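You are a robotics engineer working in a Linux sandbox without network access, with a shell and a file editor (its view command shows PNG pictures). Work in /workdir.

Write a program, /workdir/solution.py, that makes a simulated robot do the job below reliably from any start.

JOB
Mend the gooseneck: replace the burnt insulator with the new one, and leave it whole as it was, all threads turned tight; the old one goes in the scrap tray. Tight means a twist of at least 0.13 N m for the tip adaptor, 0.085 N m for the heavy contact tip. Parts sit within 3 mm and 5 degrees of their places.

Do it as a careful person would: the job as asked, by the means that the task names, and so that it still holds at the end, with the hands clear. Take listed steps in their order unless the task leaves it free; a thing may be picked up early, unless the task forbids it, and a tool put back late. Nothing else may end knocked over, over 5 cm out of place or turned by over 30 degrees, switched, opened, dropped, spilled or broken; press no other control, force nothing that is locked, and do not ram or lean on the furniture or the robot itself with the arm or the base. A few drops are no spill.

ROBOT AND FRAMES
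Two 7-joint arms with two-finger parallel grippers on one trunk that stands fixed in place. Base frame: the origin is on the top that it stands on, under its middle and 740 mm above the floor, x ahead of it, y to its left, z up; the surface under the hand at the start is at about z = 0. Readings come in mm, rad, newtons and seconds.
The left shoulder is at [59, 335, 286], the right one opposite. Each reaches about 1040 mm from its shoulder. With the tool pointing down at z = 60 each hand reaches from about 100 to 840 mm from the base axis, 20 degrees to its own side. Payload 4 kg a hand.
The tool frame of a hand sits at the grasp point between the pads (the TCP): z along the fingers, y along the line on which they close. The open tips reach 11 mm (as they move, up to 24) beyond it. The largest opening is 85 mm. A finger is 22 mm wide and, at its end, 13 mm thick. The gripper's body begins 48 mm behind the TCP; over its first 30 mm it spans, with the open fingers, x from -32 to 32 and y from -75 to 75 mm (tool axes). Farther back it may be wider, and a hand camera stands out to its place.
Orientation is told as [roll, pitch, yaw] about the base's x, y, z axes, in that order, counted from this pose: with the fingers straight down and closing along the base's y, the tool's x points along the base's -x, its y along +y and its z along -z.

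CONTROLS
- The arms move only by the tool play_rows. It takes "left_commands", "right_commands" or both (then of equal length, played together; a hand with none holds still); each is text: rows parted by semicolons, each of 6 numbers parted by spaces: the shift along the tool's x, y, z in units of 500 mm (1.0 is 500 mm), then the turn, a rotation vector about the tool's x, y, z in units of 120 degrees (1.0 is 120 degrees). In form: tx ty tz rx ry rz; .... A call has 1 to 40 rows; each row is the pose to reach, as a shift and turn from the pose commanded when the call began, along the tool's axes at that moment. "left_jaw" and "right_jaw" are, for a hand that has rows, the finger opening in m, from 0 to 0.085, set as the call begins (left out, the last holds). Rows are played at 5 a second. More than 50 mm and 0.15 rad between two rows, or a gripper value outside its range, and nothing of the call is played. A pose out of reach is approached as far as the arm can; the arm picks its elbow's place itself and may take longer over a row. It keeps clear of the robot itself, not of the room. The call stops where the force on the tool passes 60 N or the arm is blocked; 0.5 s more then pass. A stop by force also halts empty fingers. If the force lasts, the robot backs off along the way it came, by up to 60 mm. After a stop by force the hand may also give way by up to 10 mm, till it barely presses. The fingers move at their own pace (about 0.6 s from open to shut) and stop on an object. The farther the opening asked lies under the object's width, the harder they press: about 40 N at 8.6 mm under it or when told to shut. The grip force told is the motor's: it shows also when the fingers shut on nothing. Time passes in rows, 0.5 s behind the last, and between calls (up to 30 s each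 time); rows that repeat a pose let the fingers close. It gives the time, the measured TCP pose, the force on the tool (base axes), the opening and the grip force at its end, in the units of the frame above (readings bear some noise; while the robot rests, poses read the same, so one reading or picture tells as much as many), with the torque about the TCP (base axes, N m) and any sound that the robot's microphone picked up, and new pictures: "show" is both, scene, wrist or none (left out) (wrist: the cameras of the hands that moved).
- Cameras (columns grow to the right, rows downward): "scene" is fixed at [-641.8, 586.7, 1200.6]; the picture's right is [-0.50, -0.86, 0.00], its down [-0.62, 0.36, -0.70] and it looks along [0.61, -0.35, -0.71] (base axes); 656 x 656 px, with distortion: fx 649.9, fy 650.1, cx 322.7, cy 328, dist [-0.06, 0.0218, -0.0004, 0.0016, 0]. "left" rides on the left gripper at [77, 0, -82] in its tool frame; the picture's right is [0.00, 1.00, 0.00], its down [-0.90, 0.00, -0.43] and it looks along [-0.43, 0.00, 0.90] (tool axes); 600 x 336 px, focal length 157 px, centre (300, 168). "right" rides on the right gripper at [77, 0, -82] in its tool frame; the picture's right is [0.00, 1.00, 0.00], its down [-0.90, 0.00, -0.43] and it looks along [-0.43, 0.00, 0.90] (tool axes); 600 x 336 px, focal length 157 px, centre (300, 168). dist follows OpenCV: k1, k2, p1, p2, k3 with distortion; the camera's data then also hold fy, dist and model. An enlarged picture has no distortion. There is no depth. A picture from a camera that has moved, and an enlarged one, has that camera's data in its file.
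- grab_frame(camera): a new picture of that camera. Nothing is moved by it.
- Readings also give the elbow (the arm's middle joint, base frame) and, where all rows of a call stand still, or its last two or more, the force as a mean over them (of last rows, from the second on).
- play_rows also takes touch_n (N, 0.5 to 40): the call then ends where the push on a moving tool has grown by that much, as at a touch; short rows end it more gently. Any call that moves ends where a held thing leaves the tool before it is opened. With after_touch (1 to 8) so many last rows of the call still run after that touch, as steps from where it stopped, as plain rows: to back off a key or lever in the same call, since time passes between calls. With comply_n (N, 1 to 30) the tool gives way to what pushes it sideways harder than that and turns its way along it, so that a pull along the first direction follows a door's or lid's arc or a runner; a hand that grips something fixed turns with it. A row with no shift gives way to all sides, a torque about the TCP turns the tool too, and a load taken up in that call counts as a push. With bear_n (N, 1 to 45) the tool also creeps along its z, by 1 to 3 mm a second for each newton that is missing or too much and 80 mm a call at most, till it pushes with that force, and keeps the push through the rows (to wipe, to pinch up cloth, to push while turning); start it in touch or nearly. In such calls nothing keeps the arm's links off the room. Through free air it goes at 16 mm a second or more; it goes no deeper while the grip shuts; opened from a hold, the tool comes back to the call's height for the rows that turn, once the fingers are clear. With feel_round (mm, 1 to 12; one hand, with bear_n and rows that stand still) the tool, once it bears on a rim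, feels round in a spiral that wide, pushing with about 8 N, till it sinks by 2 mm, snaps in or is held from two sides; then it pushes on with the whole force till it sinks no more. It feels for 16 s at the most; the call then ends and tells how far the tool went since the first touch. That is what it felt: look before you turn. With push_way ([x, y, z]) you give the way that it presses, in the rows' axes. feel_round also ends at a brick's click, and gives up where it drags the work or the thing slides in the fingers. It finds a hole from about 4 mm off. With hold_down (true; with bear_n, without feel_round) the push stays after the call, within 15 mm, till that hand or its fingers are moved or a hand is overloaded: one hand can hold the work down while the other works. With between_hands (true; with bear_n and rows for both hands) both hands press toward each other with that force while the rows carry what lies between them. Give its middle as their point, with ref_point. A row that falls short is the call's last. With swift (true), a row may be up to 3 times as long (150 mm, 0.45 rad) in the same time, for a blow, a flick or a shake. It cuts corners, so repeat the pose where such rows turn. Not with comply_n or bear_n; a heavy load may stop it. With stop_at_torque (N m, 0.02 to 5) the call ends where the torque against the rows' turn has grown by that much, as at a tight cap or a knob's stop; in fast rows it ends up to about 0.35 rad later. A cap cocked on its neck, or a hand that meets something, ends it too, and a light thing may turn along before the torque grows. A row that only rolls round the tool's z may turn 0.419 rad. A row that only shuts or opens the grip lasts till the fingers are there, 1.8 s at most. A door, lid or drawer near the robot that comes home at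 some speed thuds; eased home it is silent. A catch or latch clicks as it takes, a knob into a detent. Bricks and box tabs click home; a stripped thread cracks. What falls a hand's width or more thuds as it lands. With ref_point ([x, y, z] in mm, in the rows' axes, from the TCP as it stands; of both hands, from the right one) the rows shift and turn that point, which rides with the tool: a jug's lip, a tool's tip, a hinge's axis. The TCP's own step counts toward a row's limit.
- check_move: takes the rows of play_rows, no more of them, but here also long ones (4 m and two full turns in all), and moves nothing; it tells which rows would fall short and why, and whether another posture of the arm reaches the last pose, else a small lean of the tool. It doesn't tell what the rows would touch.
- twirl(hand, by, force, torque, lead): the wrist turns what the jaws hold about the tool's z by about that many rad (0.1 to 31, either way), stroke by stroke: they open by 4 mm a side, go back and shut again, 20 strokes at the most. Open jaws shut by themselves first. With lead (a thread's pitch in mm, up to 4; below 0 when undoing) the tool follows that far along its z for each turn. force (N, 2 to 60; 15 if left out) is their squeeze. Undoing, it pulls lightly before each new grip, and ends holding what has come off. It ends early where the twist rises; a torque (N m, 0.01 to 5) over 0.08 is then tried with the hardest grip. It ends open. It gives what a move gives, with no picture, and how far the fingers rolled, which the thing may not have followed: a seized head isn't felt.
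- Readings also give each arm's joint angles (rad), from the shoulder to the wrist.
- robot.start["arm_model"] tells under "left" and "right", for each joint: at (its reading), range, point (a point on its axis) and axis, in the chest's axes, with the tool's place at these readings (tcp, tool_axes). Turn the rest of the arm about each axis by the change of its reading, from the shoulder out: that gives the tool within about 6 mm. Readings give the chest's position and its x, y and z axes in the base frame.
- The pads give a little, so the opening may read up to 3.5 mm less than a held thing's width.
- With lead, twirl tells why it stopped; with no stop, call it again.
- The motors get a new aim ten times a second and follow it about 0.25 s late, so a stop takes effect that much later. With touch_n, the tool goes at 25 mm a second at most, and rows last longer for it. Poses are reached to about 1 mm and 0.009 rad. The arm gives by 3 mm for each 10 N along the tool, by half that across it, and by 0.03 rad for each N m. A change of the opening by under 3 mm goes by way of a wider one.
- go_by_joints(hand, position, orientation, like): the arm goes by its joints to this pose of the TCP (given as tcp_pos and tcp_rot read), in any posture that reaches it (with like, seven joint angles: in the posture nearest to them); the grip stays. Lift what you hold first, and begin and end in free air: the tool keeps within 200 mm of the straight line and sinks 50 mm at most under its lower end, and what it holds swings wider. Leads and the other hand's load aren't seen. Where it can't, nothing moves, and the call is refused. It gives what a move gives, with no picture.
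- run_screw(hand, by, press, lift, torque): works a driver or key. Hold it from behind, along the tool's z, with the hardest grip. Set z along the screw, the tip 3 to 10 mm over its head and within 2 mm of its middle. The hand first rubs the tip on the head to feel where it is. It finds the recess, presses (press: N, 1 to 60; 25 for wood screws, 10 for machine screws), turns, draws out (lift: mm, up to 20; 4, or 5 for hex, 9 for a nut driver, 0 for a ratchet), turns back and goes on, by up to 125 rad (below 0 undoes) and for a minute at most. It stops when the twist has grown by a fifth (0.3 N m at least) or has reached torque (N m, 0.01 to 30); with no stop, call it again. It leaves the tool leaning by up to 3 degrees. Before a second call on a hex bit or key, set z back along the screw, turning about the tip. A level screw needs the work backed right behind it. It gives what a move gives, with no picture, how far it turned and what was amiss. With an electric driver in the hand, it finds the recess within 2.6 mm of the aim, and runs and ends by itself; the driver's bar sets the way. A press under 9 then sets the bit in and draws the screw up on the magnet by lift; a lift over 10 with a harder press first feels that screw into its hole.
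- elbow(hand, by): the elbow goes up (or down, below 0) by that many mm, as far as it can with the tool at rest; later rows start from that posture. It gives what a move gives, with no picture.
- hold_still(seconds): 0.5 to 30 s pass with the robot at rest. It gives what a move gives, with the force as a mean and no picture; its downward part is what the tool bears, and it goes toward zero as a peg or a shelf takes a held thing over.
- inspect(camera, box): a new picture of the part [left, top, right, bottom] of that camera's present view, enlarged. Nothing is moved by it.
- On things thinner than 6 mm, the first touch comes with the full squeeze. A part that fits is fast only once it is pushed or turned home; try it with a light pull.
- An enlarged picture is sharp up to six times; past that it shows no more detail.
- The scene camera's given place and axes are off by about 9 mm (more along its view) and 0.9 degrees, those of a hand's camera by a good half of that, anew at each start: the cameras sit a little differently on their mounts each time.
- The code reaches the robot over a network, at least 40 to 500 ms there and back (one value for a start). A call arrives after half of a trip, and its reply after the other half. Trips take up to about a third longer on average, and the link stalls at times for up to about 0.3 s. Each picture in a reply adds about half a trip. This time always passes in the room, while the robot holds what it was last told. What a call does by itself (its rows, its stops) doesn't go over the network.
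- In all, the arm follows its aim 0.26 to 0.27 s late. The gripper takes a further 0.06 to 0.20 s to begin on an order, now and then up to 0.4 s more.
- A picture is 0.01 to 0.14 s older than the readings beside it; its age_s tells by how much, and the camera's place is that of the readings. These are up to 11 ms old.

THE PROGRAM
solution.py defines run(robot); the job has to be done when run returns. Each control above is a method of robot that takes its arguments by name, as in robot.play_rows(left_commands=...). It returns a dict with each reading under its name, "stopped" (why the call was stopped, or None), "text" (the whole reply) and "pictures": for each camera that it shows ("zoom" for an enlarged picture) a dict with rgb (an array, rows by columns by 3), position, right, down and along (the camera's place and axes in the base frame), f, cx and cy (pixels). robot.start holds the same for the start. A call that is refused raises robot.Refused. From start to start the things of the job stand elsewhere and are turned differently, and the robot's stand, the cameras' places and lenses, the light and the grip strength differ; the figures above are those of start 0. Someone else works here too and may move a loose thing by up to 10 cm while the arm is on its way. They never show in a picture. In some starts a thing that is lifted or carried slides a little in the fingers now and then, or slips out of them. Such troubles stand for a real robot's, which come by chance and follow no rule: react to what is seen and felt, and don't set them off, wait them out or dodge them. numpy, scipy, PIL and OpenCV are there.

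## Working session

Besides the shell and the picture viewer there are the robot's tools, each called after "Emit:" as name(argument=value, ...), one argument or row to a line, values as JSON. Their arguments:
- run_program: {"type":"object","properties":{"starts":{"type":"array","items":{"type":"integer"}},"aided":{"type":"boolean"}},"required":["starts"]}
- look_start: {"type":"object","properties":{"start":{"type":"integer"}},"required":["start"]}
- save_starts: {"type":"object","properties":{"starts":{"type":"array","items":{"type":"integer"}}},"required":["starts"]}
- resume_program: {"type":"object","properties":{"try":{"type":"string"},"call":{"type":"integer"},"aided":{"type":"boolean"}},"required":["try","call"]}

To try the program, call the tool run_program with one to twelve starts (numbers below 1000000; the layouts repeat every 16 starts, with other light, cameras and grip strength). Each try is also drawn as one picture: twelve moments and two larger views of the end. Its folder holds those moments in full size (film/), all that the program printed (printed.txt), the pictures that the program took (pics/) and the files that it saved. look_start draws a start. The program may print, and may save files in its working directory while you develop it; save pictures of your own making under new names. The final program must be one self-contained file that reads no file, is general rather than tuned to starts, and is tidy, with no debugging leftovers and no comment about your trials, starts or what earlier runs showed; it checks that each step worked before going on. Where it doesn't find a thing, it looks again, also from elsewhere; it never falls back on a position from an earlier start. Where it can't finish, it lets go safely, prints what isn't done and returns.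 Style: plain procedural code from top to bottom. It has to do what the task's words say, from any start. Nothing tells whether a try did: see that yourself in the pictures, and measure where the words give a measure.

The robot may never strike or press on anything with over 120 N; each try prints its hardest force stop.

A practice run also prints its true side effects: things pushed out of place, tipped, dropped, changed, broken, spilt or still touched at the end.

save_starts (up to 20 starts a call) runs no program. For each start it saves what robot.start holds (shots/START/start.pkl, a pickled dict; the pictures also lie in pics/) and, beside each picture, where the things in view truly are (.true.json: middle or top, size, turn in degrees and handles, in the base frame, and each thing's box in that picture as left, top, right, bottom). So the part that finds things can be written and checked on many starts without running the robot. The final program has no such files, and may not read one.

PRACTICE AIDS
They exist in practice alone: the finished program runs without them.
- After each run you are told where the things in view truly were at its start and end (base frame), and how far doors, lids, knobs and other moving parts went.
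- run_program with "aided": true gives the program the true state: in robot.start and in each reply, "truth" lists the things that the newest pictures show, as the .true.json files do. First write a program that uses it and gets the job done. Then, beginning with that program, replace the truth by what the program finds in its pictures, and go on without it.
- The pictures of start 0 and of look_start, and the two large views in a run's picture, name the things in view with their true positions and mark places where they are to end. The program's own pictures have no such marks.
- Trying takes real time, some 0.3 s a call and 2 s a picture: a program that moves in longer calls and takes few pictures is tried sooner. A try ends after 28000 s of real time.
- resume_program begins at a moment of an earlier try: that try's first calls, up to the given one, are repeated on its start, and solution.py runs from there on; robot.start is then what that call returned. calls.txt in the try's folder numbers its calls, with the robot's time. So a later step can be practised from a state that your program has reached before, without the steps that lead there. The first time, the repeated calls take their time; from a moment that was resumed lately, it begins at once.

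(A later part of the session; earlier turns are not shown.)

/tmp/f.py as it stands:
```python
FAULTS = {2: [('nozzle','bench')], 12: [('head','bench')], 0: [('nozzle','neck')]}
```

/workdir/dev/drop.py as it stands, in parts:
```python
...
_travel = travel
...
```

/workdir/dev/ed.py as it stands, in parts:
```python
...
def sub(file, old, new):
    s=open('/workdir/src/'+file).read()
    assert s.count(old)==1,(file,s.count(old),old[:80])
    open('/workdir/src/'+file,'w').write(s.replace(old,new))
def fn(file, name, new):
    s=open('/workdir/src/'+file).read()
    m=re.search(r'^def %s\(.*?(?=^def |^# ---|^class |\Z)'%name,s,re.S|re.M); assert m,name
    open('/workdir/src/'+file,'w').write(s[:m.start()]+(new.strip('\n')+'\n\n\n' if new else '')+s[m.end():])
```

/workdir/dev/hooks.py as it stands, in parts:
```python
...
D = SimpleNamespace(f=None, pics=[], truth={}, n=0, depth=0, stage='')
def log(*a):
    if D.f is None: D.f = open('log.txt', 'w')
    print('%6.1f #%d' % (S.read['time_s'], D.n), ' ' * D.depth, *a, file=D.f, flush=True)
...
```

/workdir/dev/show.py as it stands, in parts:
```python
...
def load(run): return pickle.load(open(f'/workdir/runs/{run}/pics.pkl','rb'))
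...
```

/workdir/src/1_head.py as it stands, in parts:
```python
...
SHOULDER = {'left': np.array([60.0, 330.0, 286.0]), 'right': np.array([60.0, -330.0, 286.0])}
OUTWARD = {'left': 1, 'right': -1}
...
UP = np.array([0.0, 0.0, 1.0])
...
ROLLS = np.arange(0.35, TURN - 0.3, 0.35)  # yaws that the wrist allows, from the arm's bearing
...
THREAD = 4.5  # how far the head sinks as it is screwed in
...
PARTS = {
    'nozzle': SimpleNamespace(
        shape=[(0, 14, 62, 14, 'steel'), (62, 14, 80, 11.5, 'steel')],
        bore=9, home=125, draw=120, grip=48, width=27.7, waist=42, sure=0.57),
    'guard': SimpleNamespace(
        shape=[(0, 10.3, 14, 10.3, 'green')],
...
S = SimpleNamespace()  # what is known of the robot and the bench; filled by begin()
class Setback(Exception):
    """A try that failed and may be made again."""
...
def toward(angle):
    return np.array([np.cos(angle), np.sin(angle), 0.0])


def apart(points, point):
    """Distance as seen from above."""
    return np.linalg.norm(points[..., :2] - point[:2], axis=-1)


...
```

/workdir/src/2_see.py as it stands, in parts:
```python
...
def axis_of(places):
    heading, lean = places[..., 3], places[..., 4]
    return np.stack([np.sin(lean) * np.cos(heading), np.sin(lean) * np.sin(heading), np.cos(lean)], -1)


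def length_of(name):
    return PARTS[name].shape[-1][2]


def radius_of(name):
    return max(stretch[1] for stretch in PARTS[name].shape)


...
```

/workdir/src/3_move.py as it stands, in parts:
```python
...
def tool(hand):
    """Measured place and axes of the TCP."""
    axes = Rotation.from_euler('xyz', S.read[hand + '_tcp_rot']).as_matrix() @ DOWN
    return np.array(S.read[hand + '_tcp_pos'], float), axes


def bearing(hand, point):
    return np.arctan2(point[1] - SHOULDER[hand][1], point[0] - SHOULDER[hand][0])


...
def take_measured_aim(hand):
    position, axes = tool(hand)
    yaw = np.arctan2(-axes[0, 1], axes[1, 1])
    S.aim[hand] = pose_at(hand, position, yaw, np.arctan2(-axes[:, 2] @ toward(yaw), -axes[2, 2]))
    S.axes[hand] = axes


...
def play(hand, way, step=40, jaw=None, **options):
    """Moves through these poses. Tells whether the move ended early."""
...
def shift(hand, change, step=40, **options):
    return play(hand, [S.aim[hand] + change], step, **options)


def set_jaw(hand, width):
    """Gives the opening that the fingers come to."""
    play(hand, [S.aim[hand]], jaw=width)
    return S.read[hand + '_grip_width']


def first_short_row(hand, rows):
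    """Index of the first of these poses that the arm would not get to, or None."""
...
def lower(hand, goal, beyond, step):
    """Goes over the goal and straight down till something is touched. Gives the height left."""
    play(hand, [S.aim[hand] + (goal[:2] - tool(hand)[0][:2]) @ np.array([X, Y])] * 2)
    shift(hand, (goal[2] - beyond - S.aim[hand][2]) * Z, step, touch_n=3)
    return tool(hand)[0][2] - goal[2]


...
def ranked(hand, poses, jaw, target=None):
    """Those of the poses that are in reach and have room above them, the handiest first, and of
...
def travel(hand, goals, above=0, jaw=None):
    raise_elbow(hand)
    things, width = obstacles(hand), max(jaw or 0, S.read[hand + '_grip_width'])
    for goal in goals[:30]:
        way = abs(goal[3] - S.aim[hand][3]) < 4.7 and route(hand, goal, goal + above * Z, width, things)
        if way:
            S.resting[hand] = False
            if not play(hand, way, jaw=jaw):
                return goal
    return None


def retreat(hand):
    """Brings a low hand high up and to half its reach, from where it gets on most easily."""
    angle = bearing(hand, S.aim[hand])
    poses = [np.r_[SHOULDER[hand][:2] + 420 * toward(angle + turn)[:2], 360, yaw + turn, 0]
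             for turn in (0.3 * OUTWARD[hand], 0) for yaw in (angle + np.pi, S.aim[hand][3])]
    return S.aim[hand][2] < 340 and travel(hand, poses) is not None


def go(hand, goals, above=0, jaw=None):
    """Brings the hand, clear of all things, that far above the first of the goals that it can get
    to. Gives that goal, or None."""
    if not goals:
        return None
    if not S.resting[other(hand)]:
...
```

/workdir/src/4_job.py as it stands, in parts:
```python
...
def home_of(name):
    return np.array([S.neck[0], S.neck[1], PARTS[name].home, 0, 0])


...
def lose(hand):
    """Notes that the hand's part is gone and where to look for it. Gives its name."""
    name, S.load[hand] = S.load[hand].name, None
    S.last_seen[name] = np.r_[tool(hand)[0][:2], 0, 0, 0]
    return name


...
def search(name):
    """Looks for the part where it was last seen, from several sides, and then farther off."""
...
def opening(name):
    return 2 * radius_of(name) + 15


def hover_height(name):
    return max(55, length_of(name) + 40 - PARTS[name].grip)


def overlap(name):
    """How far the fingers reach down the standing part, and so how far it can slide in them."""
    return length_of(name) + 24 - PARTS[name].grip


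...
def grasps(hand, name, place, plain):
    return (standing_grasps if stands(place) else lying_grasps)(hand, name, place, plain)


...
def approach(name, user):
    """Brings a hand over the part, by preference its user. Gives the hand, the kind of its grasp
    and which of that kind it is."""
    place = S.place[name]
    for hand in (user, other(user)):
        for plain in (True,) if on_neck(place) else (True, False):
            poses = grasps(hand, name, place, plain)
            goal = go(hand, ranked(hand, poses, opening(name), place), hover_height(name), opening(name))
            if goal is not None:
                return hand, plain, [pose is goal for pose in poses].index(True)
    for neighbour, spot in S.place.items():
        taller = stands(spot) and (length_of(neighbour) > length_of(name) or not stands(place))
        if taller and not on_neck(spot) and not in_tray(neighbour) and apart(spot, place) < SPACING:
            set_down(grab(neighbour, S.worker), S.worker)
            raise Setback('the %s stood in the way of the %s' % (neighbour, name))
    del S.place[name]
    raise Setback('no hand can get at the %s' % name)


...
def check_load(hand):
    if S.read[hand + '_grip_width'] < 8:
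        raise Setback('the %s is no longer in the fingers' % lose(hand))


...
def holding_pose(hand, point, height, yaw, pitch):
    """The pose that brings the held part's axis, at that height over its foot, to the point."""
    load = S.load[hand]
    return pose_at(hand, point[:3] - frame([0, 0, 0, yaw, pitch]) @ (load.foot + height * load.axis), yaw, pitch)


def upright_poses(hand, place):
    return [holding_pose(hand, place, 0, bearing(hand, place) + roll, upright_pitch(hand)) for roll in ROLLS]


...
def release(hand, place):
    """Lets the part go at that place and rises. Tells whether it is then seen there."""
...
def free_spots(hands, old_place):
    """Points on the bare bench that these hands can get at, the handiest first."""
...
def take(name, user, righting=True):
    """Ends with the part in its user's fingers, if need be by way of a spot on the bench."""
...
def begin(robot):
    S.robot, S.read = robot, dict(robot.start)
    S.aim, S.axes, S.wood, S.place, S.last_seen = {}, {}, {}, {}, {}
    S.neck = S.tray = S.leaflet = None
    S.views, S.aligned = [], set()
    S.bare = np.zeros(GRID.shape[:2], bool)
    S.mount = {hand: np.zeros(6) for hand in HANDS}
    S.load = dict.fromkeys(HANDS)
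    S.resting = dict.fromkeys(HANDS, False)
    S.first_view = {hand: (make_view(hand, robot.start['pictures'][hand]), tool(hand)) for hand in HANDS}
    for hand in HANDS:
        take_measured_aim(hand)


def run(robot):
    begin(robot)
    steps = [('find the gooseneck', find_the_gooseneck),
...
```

Emit:
run_program(
  starts=[0,2,12,40,41,42,43,44,45,46,47,48],
  aided=true,
)

```text
start 0: the program ran to its end; ended at 545 s after 293 calls; force stops 0; side effects: none; picture: runs/031_start0/film.png
truly, at the start (base frame, mm): insulator middle [153.0, 58.0, 8.0], turned -95.0 degrees; push-on nozzle middle [42.0, 155.0, 165.0], turned -90.0 degrees; scrap top [82.0, -179.0, 4.0], turned -124.0 degrees; leaflet middle [272.0, 398.0, 133.0], turned -78.0 degrees
truly, at the end (base frame, mm): heavy contact tip middle [42.0, 155.0, 182.0], turned -100.0 degrees; push-on nozzle middle [42.0, 155.0, 165.0], turned -129.0 degrees; burnt insulator middle [88.0, -187.0, 12.0], turned -83.0 degrees; scrap top [82.0, -179.0, 4.0], turned -124.0 degrees; inlet guide middle [-48.0, -125.0, 20.0], turned -92.0 degrees; scrap tray middle [82.0, -179.0, 13.0], turned -124.0 degrees
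Setback: the guard slipped out of the fingers
Setback: the head does not go on
The gooseneck is mended.

start 2: the program ran to its end; ended at 496 s after 257 calls; force stops 0; side effects: none; picture: runs/031_start2/film.png
truly, at the start (base frame, mm): insulator middle [258.0, -177.0, 8.0], turned -85.0 degrees; push-on nozzle middle [158.0, -155.0, 165.0], turned 90.0 degrees
truly, at the end (base frame, mm): spatter guard middle [158.0, -156.0, 178.0], turned 90.0 degrees; heavy contact tip middle [158.0, -155.0, 182.0], turned 67.0 degrees; push-on nozzle middle [158.0, -155.0, 165.0], turned 90.0 degrees; burnt insulator middle [49.0, 167.0, 12.0], turned 53.0 degrees; scrap top [47.0, 164.0, 4.0], turned 75.0 degrees; scrap tray middle [47.0, 164.0, 13.0], turned 75.0 degrees; inlet guide middle [248.0, 125.0, 20.0], turned 88.0 degrees
The gooseneck is mended.

start 12: the program ran to its end; ended at 486 s after 257 calls; force stops 0; side effects: none; picture: runs/031_start12/film.png
truly, at the start (base frame, mm): insulator middle [308.0, -80.0, 8.0], turned 30.0 degrees; heavy contact tip middle [158.0, -155.0, 182.0], turned 90.0 degrees; push-on nozzle middle [158.0, -155.0, 165.0], turned 90.0 degrees; scrap top [51.0, 172.0, 4.0], turned 110.0 degrees; inlet guide middle [248.0, 125.0, 20.0], turned 88.0 degrees
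truly, at the end (base frame, mm): insulator middle [158.0, -154.0, 133.0], turned 30.0 degrees; gas diffuser middle [158.0, -155.0, 162.0], turned 88.0 degrees; spatter guard middle [158.0, -155.0, 178.0], turned 93.0 degrees; tip adaptor middle [158.0, -155.0, 150.0], turned 88.0 degrees; heavy contact tip middle [158.0, -155.0, 182.0], turned 64.0 degrees; push-on nozzle middle [158.0, -155.0, 165.0], turned 90.0 degrees; burnt insulator middle [47.0, 178.0, 12.0], turned 130.0 degrees; scrap top [51.0, 172.0, 4.0], turned 110.0 degrees; scrap tray middle [51.0, 172.0, 13.0], turned 110.0 degrees; inlet guide middle [248.0, 125.0, 20.0], turned 88.0 degrees
The gooseneck is mended.

start 40: the program ran to its end; ended at 545 s after 312 calls; force stops 0; side effects: none; picture: runs/031_start40/film.png
truly, at the start (base frame, mm): insulator middle [17.0, -106.0, 8.0], turned 128.0 degrees; push-on nozzle middle [108.0, -205.0, 165.0], turned 90.0 degrees; scrap top [106.0, 129.0, 4.0], turned 88.0 degrees
truly, at the end (base frame, mm): insulator middle [108.0, -205.0, 133.0], turned 139.0 degrees; gas diffuser middle [108.0, -205.0, 162.0], turned -179.0 degrees; spatter guard middle [108.0, -205.0, 178.0], turned 103.0 degrees; tip adaptor middle [108.0, -205.0, 150.0], turned -179.0 degrees; heavy contact tip middle [108.0, -205.0, 182.0], turned 159.0 degrees; push-on nozzle middle [108.0, -205.0, 165.0], turned 90.0 degrees; burnt insulator middle [99.0, 133.0, 12.0], turned 39.0 degrees; scrap top [106.0, 129.0, 4.0], turned 88.0 degrees; scrap tray middle [106.0, 129.0, 13.0], turned 88.0 degrees; inlet guide middle [198.0, 75.0, 20.0], turned 88.0 degrees
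Setback: the guard is not rightly between the fingers
The gooseneck is mended.

start 41: the program ran to its end; ended at 519 s after 253 calls; force stops 0; side effects: none; picture: runs/031_start41/film.png
truly, at the start (base frame, mm): insulator middle [64.0, -121.0, 8.0], turned -170.0 degrees; heavy contact tip middle [158.0, -155.0, 182.0], turned 90.0 degrees; push-on nozzle middle [158.0, -155.0, 165.0], turned 90.0 degrees; scrap top [96.0, 177.0, 4.0], turned 56.0 degrees
truly, at the end (base frame, mm): spatter guard middle [157.0, -156.0, 178.0], turned 92.0 degrees; heavy contact tip middle [158.0, -155.0, 182.0], turned 64.0 degrees; push-on nozzle middle [158.0, -155.0, 165.0], turned 90.0 degrees; burnt insulator middle [98.0, 179.0, 12.0], turned 52.0 degrees; scrap top [96.0, 177.0, 4.0], turned 56.0 degrees; scrap tray middle [96.0, 177.0, 13.0], turned 56.0 degrees; inlet guide middle [248.0, 125.0, 20.0], turned 88.0 degrees
The gooseneck is mended.

start 42: the program ran to its end; ended at 510 s after 260 calls; force stops 0; side effects: none; picture: runs/031_start42/film.png
truly, at the start (base frame, mm): insulator middle [31.0, 159.0, 8.0], turned -153.0 degrees; heavy contact tip middle [210.0, 292.0, 182.0], turned -135.0 degrees; push-on nozzle middle [210.0, 292.0, 165.0], turned -135.0 degrees; scrap top [142.0, 45.0, 4.0], turned -135.0 degrees; leaflet middle [555.0, 228.0, 133.0], turned -142.0 degrees; grooved drive roll middle [274.0, 2.0, 10.0], turned -141.0 degrees
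truly, at the end (base frame, mm): spatter guard middle [210.0, 292.0, 178.0], turned -114.0 degrees; heavy contact tip middle [210.0, 292.0, 182.0], turned -164.0 degrees; push-on nozzle middle [210.0, 292.0, 165.0], turned -113.0 degrees; burnt insulator middle [138.0, 40.0, 12.0], turned -135.0 degrees; scrap top [142.0, 45.0, 4.0], turned -135.0 degrees
The gooseneck is mended.

start 43: the program ran to its end; ended at 599 s after 496 calls; force stops 0; side effects: none; picture: runs/031_start43/film.png
truly, at the start (base frame, mm): insulator middle [137.0, -255.0, 8.0], turned -146.0 degrees; heavy contact tip middle [203.0, -285.0, 182.0], turned -45.0 degrees; push-on nozzle middle [203.0, -285.0, 165.0], turned -45.0 degrees; scrap top [435.0, -405.0, 4.0], turned -6.0 degrees; leaflet middle [309.0, 54.0, 133.0], turned -30.0 degrees
truly, at the end (base frame, mm): spatter guard middle [203.0, -285.0, 178.0], turned -47.0 degrees; heavy contact tip middle [203.0, -285.0, 182.0], turned -72.0 degrees; push-on nozzle middle [203.0, -285.0, 165.0], turned -46.0 degrees; burnt insulator middle [438.0, -411.0, 12.0], turned 9.0 degrees; scrap top [435.0, -405.0, 4.0], turned -6.0 degrees; leaflet middle [309.0, 54.0, 133.0], turned -30.0 degrees
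Setback: the fingers met something beside the new insulator
Setback: no hand can get at the new insulator
Setback: the guard does not go on
The gooseneck is mended.

start 44: the program ran to its end; ended at 468 s after 255 calls; force stops 0; side effects: none; picture: runs/031_start44/film.png
truly, at the start (base frame, mm): insulator middle [308.0, -80.0, 8.0], turned 30.0 degrees; heavy contact tip middle [158.0, -155.0, 182.0], turned 90.0 degrees; push-on nozzle middle [158.0, -155.0, 165.0], turned 90.0 degrees; scrap top [51.0, 172.0, 4.0], turned 110.0 degrees; inlet guide middle [248.0, 125.0, 20.0], turned 88.0 degrees
truly, at the end (base frame, mm): insulator middle [158.0, -156.0, 133.0], turned 29.0 degrees; gas diffuser middle [158.0, -155.0, 162.0], turned 87.0 degrees; spatter guard middle [158.0, -155.0, 178.0], turned 90.0 degrees; tip adaptor middle [158.0, -155.0, 150.0], turned 87.0 degrees; heavy contact tip middle [158.0, -155.0, 182.0], turned 62.0 degrees; push-on nozzle middle [158.0, -155.0, 165.0], turned 90.0 degrees; burnt insulator middle [45.0, 180.0, 12.0], turned 132.0 degrees; scrap top [51.0, 172.0, 4.0], turned 110.0 degrees; inlet guide middle [248.0, 125.0, 20.0], turned 88.0 degrees; scrap tray middle [51.0, 172.0, 13.0], turned 110.0 degrees
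The gooseneck is mended.

start 45: the program ran to its end; ended at 530 s after 287 calls; force stops 0; side effects: none; picture: runs/031_start45/film.png
truly, at the start (base frame, mm): insulator middle [241.0, -220.0, 8.0], turned 135.0 degrees; heavy contact tip middle [203.0, -285.0, 182.0], turned -45.0 degrees; push-on nozzle middle [203.0, -285.0, 165.0], turned -45.0 degrees; scrap top [424.0, -359.0, 4.0], turned -40.0 degrees; leaflet middle [251.0, 27.0, 133.0], turned -42.0 degrees
truly, at the end (base frame, mm): spatter guard middle [203.0, -285.0, 178.0], turned -46.0 degrees; heavy contact tip middle [203.0, -285.0, 182.0], turned -94.0 degrees; push-on nozzle middle [203.0, -285.0, 165.0], turned -166.0 degrees; burnt insulator middle [427.0, -362.0, 12.0], turned -131.0 degrees; scrap top [424.0, -359.0, 4.0], turned -40.0 degrees; leaflet middle [251.0, 27.0, 133.0], turned -42.0 degrees
The gooseneck is mended.

start 46: the program ran to its end; ended at 587 s after 278 calls; force stops 0; side effects: none; picture: runs/031_start46/film.png
truly, at the start (base frame, mm): insulator middle [313.0, -461.0, 8.0], turned -149.0 degrees; heavy contact tip middle [203.0, -285.0, 182.0], turned -45.0 degrees; push-on nozzle middle [203.0, -285.0, 165.0], turned -45.0 degrees; scrap top [433.0, -331.0, 4.0], turned -64.0 degrees; leaflet middle [361.0, 58.0, 133.0], turned -33.0 degrees; grooved drive roll middle [493.0, -221.0, 10.0], turned -51.0 degrees; inlet guide middle [337.0, -547.0, 20.0], turned -47.0 degrees; scrap tray middle [433.0, -331.0, 13.0], turned -64.0 degrees
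truly, at the end (base frame, mm): insulator middle [203.0, -285.0, 133.0], turned -14.0 degrees; spatter guard middle [202.0, -285.0, 178.0], turned -46.0 degrees; heavy contact tip middle [203.0, -285.0, 182.0], turned -74.0 degrees; push-on nozzle middle [203.0, -285.0, 165.0], turned -46.0 degrees; burnt insulator middle [439.0, -333.0, 12.0], turned -110.0 degrees; scrap top [433.0, -331.0, 4.0], turned -64.0 degrees; leaflet middle [361.0, 58.0, 133.0], turned -33.0 degrees
The gooseneck is mended.

start 47: the program ran to its end; ended at 477 s after 254 calls; force stops 0; side effects: none; picture: runs/031_start47/film.png
truly, at the start (base frame, mm): insulator middle [195.0, 49.0, 8.0], turned 13.0 degrees; push-on nozzle middle [92.0, 105.0, 165.0], turned -90.0 degrees; scrap top [100.0, -129.0, 4.0], turned 97.0 degrees; grooved drive roll middle [342.0, -55.0, 10.0], turned -96.0 degrees; leaflet middle [290.0, 414.0, 133.0], turned -90.0 degrees
truly, at the end (base frame, mm): spatter guard middle [92.0, 105.0, 178.0], turned -98.0 degrees; heavy contact tip middle [92.0, 105.0, 182.0], turned -47.0 degrees; push-on nozzle middle [92.0, 105.0, 165.0], turned -98.0 degrees; burnt insulator middle [100.0, -128.0, 12.0], turned -56.0 degrees; scrap top [100.0, -129.0, 4.0], turned 97.0 degrees; inlet guide middle [2.0, -175.0, 20.0], turned -92.0 degrees; scrap tray middle [100.0, -129.0, 13.0], turned 97.0 degrees
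The gooseneck is mended.

start 48: the program ran to its end; ended at 508 s after 261 calls; force stops 0; side effects: none; picture: runs/031_start48/film.png
truly, at the start (base frame, mm): insulator middle [153.0, 58.0, 8.0], turned -95.0 degrees; heavy contact tip middle [42.0, 155.0, 182.0], turned -90.0 degrees; push-on nozzle middle [42.0, 155.0, 165.0], turned -90.0 degrees; scrap top [82.0, -179.0, 4.0], turned -124.0 degrees; leaflet middle [272.0, 398.0, 133.0], turned -78.0 degrees; grooved drive roll middle [292.0, -5.0, 10.0], turned -96.0 degrees
truly, at the end (base frame, mm): spatter guard middle [41.0, 155.0, 178.0], turned -84.0 degrees; heavy contact tip middle [42.0, 155.0, 182.0], turned -85.0 degrees; push-on nozzle middle [42.0, 155.0, 165.0], turned -109.0 degrees; burnt insulator middle [84.0, -182.0, 12.0], turned -143.0 degrees; scrap top [82.0, -179.0, 4.0], turned -124.0 degrees; inlet guide middle [-48.0, -125.0, 20.0], turned -92.0 degrees; scrap tray middle [82.0, -179.0, 13.0], turned -124.0 degrees
The gooseneck is mended.
```

```bash
cd /workdir && grep -B9 -A6 "SETBACK" runs/031_start0/log.txt | cut -c1-200; echo ====; grep -B7 -A3 "SETBACK" runs/031_start40/log.txt | cut -c1-200; dev/lg 031_start40 150 | grep -A14 SETBACK
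```

```text
  85.1 #64    = go right [13] 55 35.6 -> [ 41.58 154.25 197.5    2.66   0.  ]
  85.1 #65    = refine _ guard _ [1] 1.0 -> 0.57 mid [ 41.58 154.25 177.75] [0. 0.] T([42.0, 154.0, 178.0] tilt 0 yaw -90.0 @65)
  86.1 #66    . r [ 41.5 155.5 251.8] [0.   0.01 2.66] F [-0.2, 0.2, -0.3] Mz 0.0 w 36.3 e24  
  87.1 #67     . r [ 42.1 153.4 251.5] [0.   0.   2.66] F [-0.5, 0.6, 0.0] Mz 0.0 w 36.3 e26  
  90.5 #68     . r [ 41.5 153.6 197.1] [0.   0.01 2.66] F [1.1, -0.3, 0.6] Mz -0.03 w 36.3 e27 {'touch_n': 3} 
  90.5 #68    = lower right [ 41.58 154.25 197.5    2.66   0.  ] 0 4 -> -0.4
  92.1 #69    . r [ 42.3 153.9 197.6] [-0.    0.    2.66] F [2.0, 2.6, 0.0] Mz 0.0 w 20.7 e24 {'right_jaw': 0.0} 
  94.5 #70    . r [ 41.9 153.5 247.7] [0.   0.   2.66] F [-0.4, -0.3, 0.4] Mz 0.01 w 0.0 e26  ['stopped in row 7 (right hand): the held thing left the tool; the commanded pose is now the measured one'
  94.5 #70    TROUBLE drop
  94.5 #70    SETBACK the guard slipped out of the fingers
  94.5 #70  > back_off
  95.7 #71   . r [ 41.9 153.5 247.6] [0.   0.   2.66] F [-0.1, 0.8, -0.1] Mz -0.01 w 45.8 e24 {'right_jaw': np.float64(0.046)} 
  96.5 #72   . r [ 41.9 153.1 261.2] [ 0.   -0.    2.66] F [-0.6, 0.2, 0.6] Mz 0.02 w 45.8 e23  
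  96.5 #72  > take_off guard
  96.5 #72   > grab guard right
  96.5 #72    > search guard
--
 322.4 #190    = lower right [182.75 -69.    69.5    5.32   0.  ] 0 4 -> 0.7
 323.6 #191    . r [181.6 -69.6  70.2] [-0.    0.   -0.96] F [0.0, 0.3, -0.6] Mz 0.03 w 12.1 e13 {'right_jaw': 0.0} 
 325.2 #192    . r [181.4 -69.3 104.3] [ 0.    0.   -0.96] F [0.9, 0.3, -0.7] Mz 0.03 w 11.1 e15  
 328.9 #194    . r [ 40.2 155.5 238.5] [ 0.    0.   -0.82] F [-0.4, -0.6, -1.0] Mz 0.01 w 11.1 e34  
 328.9 #194   = go right [13] 35 -> [ 41.38 154.48 204.7    5.46  -0.  ]
 329.9 #195    . r [ 42.1 154.4 238.3] [ 0.    0.   -0.82] F [-0.7, 0.5, -1.7] Mz 0.03 w 11.1 e34  
 332.1 #196    . r [ 42.2 153.7 224.8] [ 0.    0.   -0.82] F [-0.2, -0.9, 0.2] Mz -0.03 w 11.1 e38 {'touch_n': 3} ['TOUCH']
 332.1 #196   = lower right [ 41.38 154.48 204.7    5.46  -0.  ] 3 2.5 -> 20.1
 349.3 #197   . r [ 42.4 154.4 222.6] [ 0.01  0.   -0.84] F [0.6, 1.2, 8.9] Mz 0.02 w 11.8 e36 {'feel_round': 4, 'bear_n': 10} ['the right tool went since the first touch: [0.5, 0.1, -2.0]']
 349.3 #197   SETBACK the head does not go on
 349.3 #197  > back_off
 350.5 #198   . r [ 42.2 152.6 252.8] [-0.01  0.01 -0.83] F [0.3, 0.6, -0.8] Mz 0.01 w 11.8 e37  
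 350.5 #198   > set_down right right
 353.2 #200     . r [140.3 103.3 110.8] [-0.01 -0.   -1.02] F [0.2, -0.2, -0.8] Mz 0.03 w 11.8 e30  
 353.2 #200    = go right [6] 45 -> [139.85 105.27  70.2    5.24  -0.  ]
 354.2 #201     . r [138.7 105.2 110.9] [-0.01 -0.   -1.03] F [-0.2, 0.5, -0.3] Mz 0.01 w 11.8 e31  
====
 462.8 #263    = refine _ guard _ [2] 1.0 -> 0.92 mid [165.5  -35.75   7.  ] [0. 0.] T([165.0, -37.0, 7.0] tilt 0 yaw 82.0 @263)
 462.8 #263    = refine _ guard _ [3] 1.0 -> 0.63 mid [166.5  -35.25  10.3 ] [2.06 1.57] T([165.0, -37.0, 7.0] tilt 0 yaw 82.0 @263)
 463.9 #264    . l [164.7 -36.1  81.7] [-0.    0.   -2.67] F [-0.3, 0.1, -0.2] Mz 0.01 w 35.7 e32  ['head pan, tilt: [-0.407, 1.201]']
 465.0 #265     . l [166.1 -35.6  82.3] [-0.    0.   -2.67] F [-0.5, 0.4, 0.2] Mz 0.03 w 35.7 e29  ['head pan, tilt: [-0.407, 1.201]']
 468.4 #266     . l [165.3 -36.1  27. ] [-0.    0.   -2.67] F [-0.3, -0.6, 0.4] Mz -0.01 w 35.7 e31 {'touch_n': 3} ['head pan, tilt: [-0.407, 1.201]']
 468.4 #266    = lower left [165.5  -35.75  26.5    3.61   0.  ] 0 4 -> 0.5
 469.4 #267    . l [165.4 -35.9  27. ] [-0.    0.   -2.67] F [-0.3, -0.2, 0.3] Mz 0.01 w 0.1 e31 {'left_jaw': 0.0} ['head pan, tilt: [-0.407, 1.201]']
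 469.4 #267    SETBACK the guard is not rightly between the fingers
 469.4 #267  > back_off
 470.6 #268   . l [165.4 -35.8  26.8] [-0.    0.   -2.67] F [0.1, -0.3, -0.6] Mz 0.0 w 45.3 e31 {'left_jaw': np.float64(0.046)} ['head pan, tilt: [-0.407, 1.201]']
 472.3 #269   . l [165.9 -35.   97.2] [-0.   -0.   -2.67] F [0.2, -0.4, -0.3] Mz -0.01 w 45.3 e36  ['head pan, tilt: [-0.407, 1.201]']
 469.4 #267    SETBACK the guard is not rightly between the fingers
 469.4 #267  > back_off
 472.3 #269  > put_on guard
 472.3 #269   > grab guard left
 474.2 #271    = go left [17] 55 35.6 -> [165.5  -35.75  26.5    3.61   0.  ]
 474.2 #272    = refine _ guard _ [2] 1.0 -> 0.00 mid [148.   -53.25   7.  ] [0. 0.] T([191.0, -89.0, 7.0] tilt 0 yaw 77.0 @272)
 474.2 #272    = refine _ guard _ [3] 1.0 -> 0.00 mid [148.   -53.25  10.3 ] [-0.33  1.57] T([191.0, -89.0, 7.0] tilt 0 yaw 77.0 @272)
 474.2 #272    > search guard
 479.1 #274     = go left [17] -> [165.5  -35.75 290.     1.86   0.  ]
 479.1 #276     = refine _ guard _ [2] 2.5 -> 0.86 mid [193. -87.   7.] [0. 0.] T([191.0, -89.0, 7.0] tilt 0 yaw 77.0 @276)
 479.1 #276     = refine _ guard _ [3] 2.5 -> 0.60 mid [192.25 -87.5   10.3 ] [2.04 1.57] T([191.0, -89.0, 7.0] tilt 0 yaw 77.0 @276)
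 479.1 #276     = refine _ guard _ [1] 2.5 -> 0.00 mid [ 107.89 -203.83  169.5 ] [0. 0.] T([191.0, -89.0, 7.0] tilt 0 yaw 77.0 @276)
 479.1 #277     = refine _ guard _ [2] 1.0 -> 0.90 mid [193. -87.   7.] [0. 0.] T([191.0, -89.0, 7.0] tilt 0 yaw 77.0 @277)
 479.1 #277     = refine _ guard _ [3] 1.0 -> 0.44 mid [192.  -87.5  10.3] [0.68 1.57] T([191.0, -89.0, 7.0] tilt 0 yaw 77.0 @277)
 483.9 #279    = go left [9] 55 35.6 -> [193.   -87.    26.5    2.24   0.  ]
```

```bash
cd /workdir && grep -v "\. check" runs/031_start43/log.txt | grep -B10 -A5 "SETBACK" | cut -c1-230; dev/lg 031_start43 150 | awk '/SETBACK/{p=1} p' | head -50
```

```text
 253.5 #154    = go left [0] 55 36.0 -> None
 260.8 #172     . l [353.2  31.  358.3] [0.   0.   2.34] F [-0.4, 0.5, -0.5] Mz -0.02 w 35.9 e-18  
 265.2 #174     . l [ 134.8 -245.6   79.2] [0.   0.3  2.24] F [0.3, 0.1, -0.1] Mz 0.0 w 35.9 e-28 {'left_jaw': 0.036} 
 265.2 #174    = go left [9] 55 36.0 -> [ 133.34 -246.59   28.29    2.24    0.3 ]
 265.2 #175    = refine _ new insulator _ [2] 1.0 -> 0.97 mid [ 136.5  -254.25    8.  ] [0. 0.] T([137.0, -255.0, 8.0] tilt 0 yaw -146.0 @175)
 265.2 #175    = refine _ new insulator _ [3] 1.0 -> 0.64 mid [ 136.  -254.5   10.5] [0.77 1.57] T([137.0, -255.0, 8.0] tilt 0 yaw -146.0 @175)
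 266.3 #176    . l [ 135.6 -246.1   80.1] [0.   0.3  2.24] F [0.2, -0.7, -0.2] Mz 0.04 w 35.9 e-25  
 267.2 #177     . l [ 129.4 -245.3   81.3] [0.   0.3  2.24] F [-0.3, 0.3, -1.3] Mz -0.01 w 35.9 e-30  
 269.6 #178     . l [ 128.  -246.9   50.5] [0.   0.3  2.24] F [-0.4, 0.1, -0.1] Mz 0.01 w 35.9 e-24 {'touch_n': 3} ["left hand out of reach, approached as far as the arm can: row 9 (row 9: the arm would meet the robot's body; shor
 269.6 #178    = lower left [ 129.89 -245.8    28.29    2.23    0.3 ] 0 4 -> 22.2
 269.6 #178    SETBACK the fingers met something beside the new insulator
 269.6 #178  > back_off
 270.6 #179   . l [ 127.7 -247.1   50.4] [0.   0.3  2.24] F [0.6, 0.0, 0.0] Mz 0.02 w 46.1 e-24 {'left_jaw': np.float64(0.046)} 
 272.2 #180   . l [ 127.5 -246.7  121.4] [0.   0.3  2.24] F [0.0, 0.7, 0.2] Mz 0.0 w 46.1 e-32  
 272.2 #180  > put_on new insulator
 272.2 #180   > grab new insulator left
 272.2 #180    = go left [0] 55 36.0 -> None
 272.2 #232    = go left [9] 55 36.0 -> None
 272.2 #232    = go right [0] 55 36.0 -> None
 272.2 #232    = go right [0] 55 36.0 -> None
 272.2 #232    SETBACK no hand can get at the new insulator
 272.2 #232  > back_off
 277.1 #233   . l [ 127.3 -246.7  121.1] [0.   0.3  2.24] F [-0.5, -0.8, 0.2] Mz 0.03 w 45.6 e-31 {'left_jaw': np.float64(0.0461)} 
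 278.3 #234   . l [ 128.  -246.7  148.8] [0.   0.3  2.24] F [0.2, 0.2, 0.0] Mz 0.0 w 46.1 e-34  ['left hand out of reach, approached as far as the arm can: row 3 (row 3: the arm would meet the other arm; short by 14.0 mm and 0.0 r
 278.3 #234  > put_on new insulator
 278.3 #234   > grab new insulator left
--
 500.1 #444     . l [164.8 -66.8  25.8] [-0.01  0.   -2.69] F [-0.7, -1.6, 0.0] Mz 0.0 w 35.7 e4 {'touch_n': 3} 
 500.1 #444    = lower left [164.   -66.25  26.5    3.59   0.  ] 0 4 -> -0.7
 501.1 #445    . l [164.8 -66.8  26.1] [-0.    0.   -2.69] F [-0.2, 0.5, 0.3] Mz 0.03 w 20.0 e3 {'left_jaw': 0.0} 
 502.7 #446    . l [163.  -68.4  62.9] [-0.    0.   -2.69] F [0.5, -0.1, -0.2] Mz 0.01 w 20.0 e4  
 506.6 #448    . l [ 205.4 -282.1  247.3] [ 0.    0.   -2.72] F [0.2, 1.0, 0.2] Mz 0.03 w 20.0 e1  
 506.6 #448   = go left [8] 50 -> [ 202.57 -284.63  197.1     3.56    0.  ]
 507.5 #449    . l [ 201.3 -285.5  246.8] [ 0.    0.   -2.72] F [0.3, 0.7, -0.3] Mz -0.02 w 20.0 e0  
 511.0 #450    . l [ 201.2 -286.4  216.5] [-0.    0.   -2.72] F [2.6, 2.4, -1.5] Mz -0.02 w 20.0 e1 {'touch_n': 3} ['TOUCH']
 511.0 #450   = lower left [ 202.57 -284.63  197.1     3.56    0.  ] 3 2.5 -> 19.4
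 518.5 #451   . l [ 201.3 -283.2  214.7] [ 0.03 -0.   -2.73] F [1.6, -0.8, 0.2] Mz 0.01 w 20.0 e3 {'feel_round': 4, 'bear_n': 10} ['the left tool went since the first touch: [0.0, 3.0, -0.1]', 'stopped in row 3 (left hand): it san
 518.5 #451   SETBACK the guard does not go on
 518.5 #451  > back_off
 520.1 #452   . l [ 202.1 -282.9  264.9] [-0.   -0.   -2.73] F [-0.2, -0.7, 0.3] Mz 0.03 w 20.0 e2  
 520.1 #452   > set_down left left
 523.6 #454     . l [ 329.2 -267.6   71.6] [ 0.    0.   -2.88] F [-0.3, -0.1, -1.2] Mz -0.03 w 20.0 e-3  
 523.6 #454    = go left [6] 45 -> [ 330.47 -269.88   26.1     3.4     0.  ]
 269.6 #178    SETBACK the fingers met something beside the new insulator
 269.6 #178  > back_off
 272.2 #180  > put_on new insulator
 272.2 #180   > grab new insulator left
 272.2 #180    = go left [0] 55 36.0 -> None
 272.2 #232    = go left [9] 55 36.0 -> None
 272.2 #232    = go right [0] 55 36.0 -> None
 272.2 #232    = go right [0] 55 36.0 -> None
 272.2 #232    SETBACK no hand can get at the new insulator
 272.2 #232  > back_off
 278.3 #234  > put_on new insulator
 278.3 #234   > grab new insulator left
 278.3 #234    > search new insulator
 278.3 #318     = go left [17] -> None
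 278.3 #318      > rest left
 299.4 #338     = go right [17] -> [ 244.75 -147.06  290.      3.93    0.  ]
 299.4 #340     = refine _ new insulator _ [2] 2.5 -> 0.91 mid [ 130.  -256.5    8. ] [0. 0.] T([137.0, -255.0, 8.0] tilt 0 yaw -146.0 @340)
 299.4 #340     = refine _ new insulator _ [3] 2.5 -> 0.88 mid [ 131.25 -255.5    10.5 ] [0.71 1.57] T([137.0, -255.0, 8.0] tilt 0 yaw -146.0 @340)
 299.4 #340     = refine _ new insulator _ [1] 2.5 -> 0.00 mid [ 202.12 -284.83  124.5 ] [0. 0.] T([137.0, -255.0, 8.0] tilt 0 yaw -146.0 @340)
 299.4 #341     = refine _ new insulator _ [2] 1.0 -> 0.94 mid [ 130.5 -256.     8. ] [0. 0.] T([137.0, -255.0, 8.0] tilt 0 yaw -146.0 @341)
 299.4 #341     = refine _ new insulator _ [3] 1.0 -> 0.78 mid [ 131.5 -255.    10.5] [2.59 1.57] T([137.0, -255.0, 8.0] tilt 0 yaw -146.0 @341)
 299.4 #341    = go left [0] 55 36.0 -> None
 299.4 #341     > rest right
 315.2 #347    = go left [4] 55 36.0 -> [ 127.3  -245.76   28.29    1.87    0.3 ]
 315.2 #348    = refine _ new insulator _ [2] 1.0 -> 0.97 mid [ 136.5  -254.25    8.  ] [0. 0.] T([137.0, -255.0, 8.0] tilt 0 yaw -146.0 @348)
 315.2 #348    = refine _ new insulator _ [3] 1.0 -> 0.62 mid [ 138.25 -254.5    10.5 ] [2.82 1.57] T([137.0, -255.0, 8.0] tilt 0 yaw -146.0 @348)
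 315.2 #348    = go left [0] 55 36.0 -> None
 319.6 #350    = go left [9] 55 36.0 -> [ 131.46 -244.78   28.29    2.06    0.3 ]
 319.6 #351    = refine _ new insulator _ [2] 1.0 -> 0.97 mid [ 136.5 -255.     8. ] [0. 0.] T([137.0, -255.0, 8.0] tilt 0 yaw -146.0 @351)
 319.6 #351    = refine _ new insulator _ [3] 1.0 -> 0.63 mid [ 137.75 -254.25   10.5 ] [0.17 1.57] T([137.0, -255.0, 8.0] tilt 0 yaw -146.0 @351)
 325.2 #354    = lower left [ 131.47 -245.53   28.29    2.06    0.3 ] 0 4 -> -0.6
 328.0 #356   > set_down left left
 328.0 #356    = go left [0] 45 -> None
 336.0 #362    = go left [6] 45 -> [ -83.39 -146.63   27.72    2.36    0.3 ]
 341.7 #364    = lower left [ -83.39 -146.63   27.72    2.36    0.3 ] 16 2.5 -> -0.1
 341.7 #364    > release left [ -75.   -155.      0.      2.42    0.  ]
 344.3 #367     = refine _ new insulator _ [2] 1.0 -> 0.96 mid [ -73.   -159.25    8.  ] [0. 0.] T([-73.0, -159.0, 8.0] tilt 0 yaw -110.0 @367)
 344.3 #367     = refine _ new insulator _ [3] 1.0 -> 0.62 mid [ -72.  -158.    10.5] [0.44 1.57] T([-73.0, -159.0, 8.0] tilt 0 yaw -110.0 @367)
 344.3 #367   > grab new insulator left
 347.6 #370    = go left [17] 55 36.0 -> [ -73.   -159.25   26.5     2.36    0.  ]
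 347.6 #371    = refine _ new insulator _ [2] 1.0 -> 0.96 mid [ -73.   -158.75    8.  ] [0. 0.] T([-73.0, -159.0, 8.0] tilt 0 yaw -110.0 @371)
 347.6 #371    = refine _ new insulator _ [3] 1.0 -> 0.73 mid [ -72.25 -159.5    10.5 ] [0.76 1.57] T([-73.0, -159.0, 8.0] tilt 0 yaw -110.0 @371)
 353.0 #374    = lower left [ -73.   -158.75   26.5     2.36    0.  ] 0 4 -> -1.0
 364.1 #381   = go left [8] 35 -> [ 201.81 -284.6   150.6     2.51    0.  ]
 369.0 #383   = lower left [ 201.81 -284.6   150.6     2.51    0.  ] 3 2.5 -> -0.0
 369.0 #383   > release left [ 202.12 -284.83  125.      0.      0.  ]
 371.7 #386    = refine _ new insulator _ [1] 1.0 -> 0.78 mid [ 202.12 -284.83  132.  ] [0. 0.] T([203.0, -285.0, 133.0] tilt 0 yaw -103.0 @386)
 371.7 #386  > put_on head
 371.7 #386   > grab head left
 374.1 #388    = go left [6] 55 33.4 -> [ 329.5  -262.75   69.5     2.36    0.  ]
```

```bash
cd /workdir && python3 - <<'E'
import re,glob,numpy as np
for f in sorted(glob.glob('runs/03[01]*/log.txt')):
    L=open(f).read().split('\n')
    free=[float(m.group(1)) for l in L if (m:=re.search(r'Mz (\S+) w (\S+)',l)) and float(m.group(2))>24]
    i=[k for k,l in enumerate(L) if '= tighten' in l and 'True' in l][-1]
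    j=i-1; tw=[]
    while (m:=re.search(r'Mz (\S+) w (\S+)',L[j])) and 'stop_at' not in L[j]: tw.insert(0,m.group(1)); j-=1
    lows=[re.search(r'-> (\S+)',l).group(1) for l in L if '= lower' in l and ' 3 2.5' in l]
    print(f[5:17],'bias %.3f sd %.3f'%(np.mean(free),np.std(free)),' '.join(tw),'w',re.search(r' w (\S+)',L[i-1]).group(1),'|',' '.join(lows),'| heard',set(re.findall(r'heard: (\w+)',' '.join(L))))
E
```

```text
030_start0/l bias 0.001 sd 0.021 0.1 0.09 0.09 0.11 0.18 0.19 0.19 0.24 w 12.7 | 9.2 3.8 -0.2 | heard {'pop', 'thud'}
030_start11/ bias 0.000 sd 0.019 0.08 0.12 0.18 0.12 0.19 0.17 0.23 w 12.4 | 5.6 -1.1 -0.5 1.1 | heard {'pop', 'snap'}
030_start12/ bias -0.002 sd 0.018 0.08 0.1 0.15 0.2 0.25 w 12.4 | 2.8 5.9 1.1 0.0 | heard {'pop', 'snap'}
030_start2/l bias -0.001 sd 0.020 0.06 0.05 0.15 0.16 0.21 0.19 0.22 w 12.3 | 13.9 -0.7 -0.3 59.8 | heard {'pop', 'snap'}
031_start0/l bias 0.001 sd 0.019 0.09 0.14 0.11 0.14 0.17 0.19 0.23 w 12.5 | 15.2 20.1 -0.7 17.5 0.9 | heard {'pop', 'snap'}
031_start12/ bias -0.001 sd 0.019 0.15 0.14 0.18 0.22 0.13 0.18 0.24 0.22 w 12.2 | -0.2 3.9 17.7 0.0 | heard {'pop', 'snap'}
031_start2/l bias -0.002 sd 0.021 0.15 0.11 0.13 0.15 0.17 0.2 0.22 w 12.3 | 14.0 4.5 17.8 14.3 | heard {'pop', 'snap'}
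031_start40/ bias 0.000 sd 0.020 0.04 0.12 0.06 0.17 0.13 0.2 0.32 w 11.9 | 0.1 -1.3 -0.1 1.3 | heard {'pop', 'snap'}
031_start41/ bias 0.004 sd 0.021 0.09 0.1 0.19 0.11 0.17 0.15 0.23 0.24 w 12.2 | 14.4 -0.8 -0.2 1.3 | heard {'pop', 'snap'}
031_start42/ bias 0.002 sd 0.020 0.07 0.11 0.19 0.14 0.15 0.16 0.18 0.19 0.24 w 12.2 | -0.3 -0.9 -0.3 1.2 | heard {'pop', 'snap'}
031_start43/ bias -0.001 sd 0.020 0.09 0.08 0.14 0.11 0.18 0.19 0.32 w 12.7 | -0.0 5.7 19.4 17.6 14.0 | heard {'pop', 'snap'}
031_start44/ bias 0.002 sd 0.021 0.05 0.15 0.1 0.11 0.22 0.15 0.18 0.22 0.29 w 12.6 | 15.1 -1.0 -0.5 0.8 | heard {'pop', 'snap'}
031_start45/ bias -0.000 sd 0.021 0.08 0.09 0.11 0.11 0.13 0.18 0.25 0.21 w 12.6 | 14.0 -0.7 17.0 1.1 | heard {'pop', 'snap'}
031_start46/ bias -0.000 sd 0.022 0.09 0.08 0.16 0.14 0.2 0.18 0.19 0.26 w 11.9 | 0.1 -0.8 17.6 59.5 | heard {'pop', 'snap'}
031_start47/ bias -0.002 sd 0.022 0.09 0.1 0.16 0.09 0.16 0.16 0.26 w 12.1 | 15.3 4.9 0.0 88.8 | heard {'pop', 'snap'}
031_start48/ bias -0.004 sd 0.022 0.1 0.13 0.11 0.11 0.12 0.2 0.22 0.23 w 12.5 | -0.2 -1.0 17.6 59.5 | heard {'pop', 'snap'}
```

```bash
cd /workdir && python3 - <<'E'
exec(open('dev/ed.py').read())
sub('4_job.py',"""            place = S.place[name]
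            if apart(place, expected) < 4 and axis_of(place) @ axis_of(expected) > 0.9:
                return hand, grasps(hand, name, place, plain)[index]
""","""            place = S.place[name]
            if apart(place, expected) < 4 and axis_of(place) @ axis_of(expected) > 0.9:
                goal = grasps(hand, name, place, plain)[index]
                if first_short_row(hand, [goal + hover_height(name) * Z, goal]) is None:
                    return hand, goal
""")
sub('3_move.py',"""            if not play(hand, way, jaw=jaw):
                return goal
""","""            if not play(hand, way, jaw=jaw):
                S.arrival[hand] = goal
                return goal
""")
fn('3_move.py','retreat','''
def retreat(hand):
    """Brings a low hand high up and to half its reach, from where it gets on most easily. It starts
    on the very line by which it came down, as that may be the only one clear of the robot itself."""
    if S.aim[hand][2] > 340:
        return False
    if apart(S.arrival[hand], S.aim[hand]) < 10:
        play(hand, [np.r_[S.arrival[hand][:2], S.aim[hand][2:]]])
    angle = bearing(hand, S.aim[hand])
    poses = [np.r_[SHOULDER[hand][:2] + 420 * toward(angle + turn)[:2], 360, yaw + turn, 0]
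             for turn in (0.3 * OUTWARD[hand], 0) for yaw in (angle + np.pi, S.aim[hand][3])]
    return travel(hand, poses) is not None
''')
sub('4_job.py',"""        take_measured_aim(hand)


def run""","""        take_measured_aim(hand)
    S.arrival = dict(S.aim)


def run""")
fn('4_job.py','put_on','''
def push_home(hand, name, goal):
    """Lowers the held part onto its seat, feeling round where it catches. Tells whether it went on."""
    down = (-UP @ S.axes[hand]).tolist()
    if lower(hand, goal, 3, 2.5) > (3 if name == 'nozzle' else 1.5):
        play(hand, [S.aim[hand]] * 3, feel_round=4, bear_n=10, push_way=down)
    if name == 'nozzle':
        play(hand, [S.aim[hand]] * 14, bear_n=15, push_way=down)
        if S.read[hand + '_force'][2] < 10:
            return False
    return tool(hand)[0][2] - goal[2] < (2.5 if name == 'head' else overlap(name) - 2)


def put_on(name):
    """Sets the part on the gooseneck; the head as far as the start of its thread."""
    hand = S.worker
    seat = home_of(name) + (THREAD * Z if name == 'head' else 0)
    take(name, hand)
    goal = go(hand, ranked(hand, upright_poses(hand, seat), opening(name), seat), PARTS[name].draw)
    if goal is None:
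        raise Setback('the hand does not get over the gooseneck')
    check_load(hand)
    if not push_home(hand, name, goal):
        play(hand, [np.r_[goal[:2], S.aim[hand][2] + 12, goal[3:]]] * 2, 4)
        check_load(hand)
        if not push_home(hand, name, goal):
            raise Setback('the %s does not go on' % name)
    if not release(hand, seat) or S.place[name][2] - seat[2] > 2.5:
        raise Setback('the %s does not sit in its place' % name)
''')
E
echo "FAULTS = {1: [('guard','bench')], 3: [('new insulator','low')], 5: [('burnt insulator','low')], 6: [('nozzle','low')], 7: [('nozzle','low'),('guard','low')], 9: [('head','low')], 10: [('nozzle','low')], 13: [('head','low')]}" > /tmp/f.py
cat >> dev/drop.py <<'E'
_grab = grab
def grab(name, user):
    """'low': the part is laid on its side on a free spot, as a gentle stand-in for a drop"""
    hand = _grab(name, user)
    if (name, 'low') in D.faults:
        D.faults.remove((name, 'low')); log('INJECT low', name)
        for spot in free_spots({hand}, S.last_seen[name])[2:]:
            poses = [holding_pose(hand, spot[:3] + (radius_of(name) + 22) * UP, length_of(name) / 2, bearing(hand, spot) + roll, 1.15) for roll in ROLLS]
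            if _travel(hand, ranked(hand, poses, 40)[:4], 5) is not None: break
        load_, S.load[hand] = S.load[hand], None
        set_jaw(hand, 45); shift(hand, 60 * Z); set_jaw(hand, 0)
        S.load[hand] = load_
        raise Setback('the %s slipped out of the fingers' % lose(hand))
    return hand
E
./mk.sh dev dev/starts.py /tmp/f.py dev/drop.py
```

```text
(no output)
```

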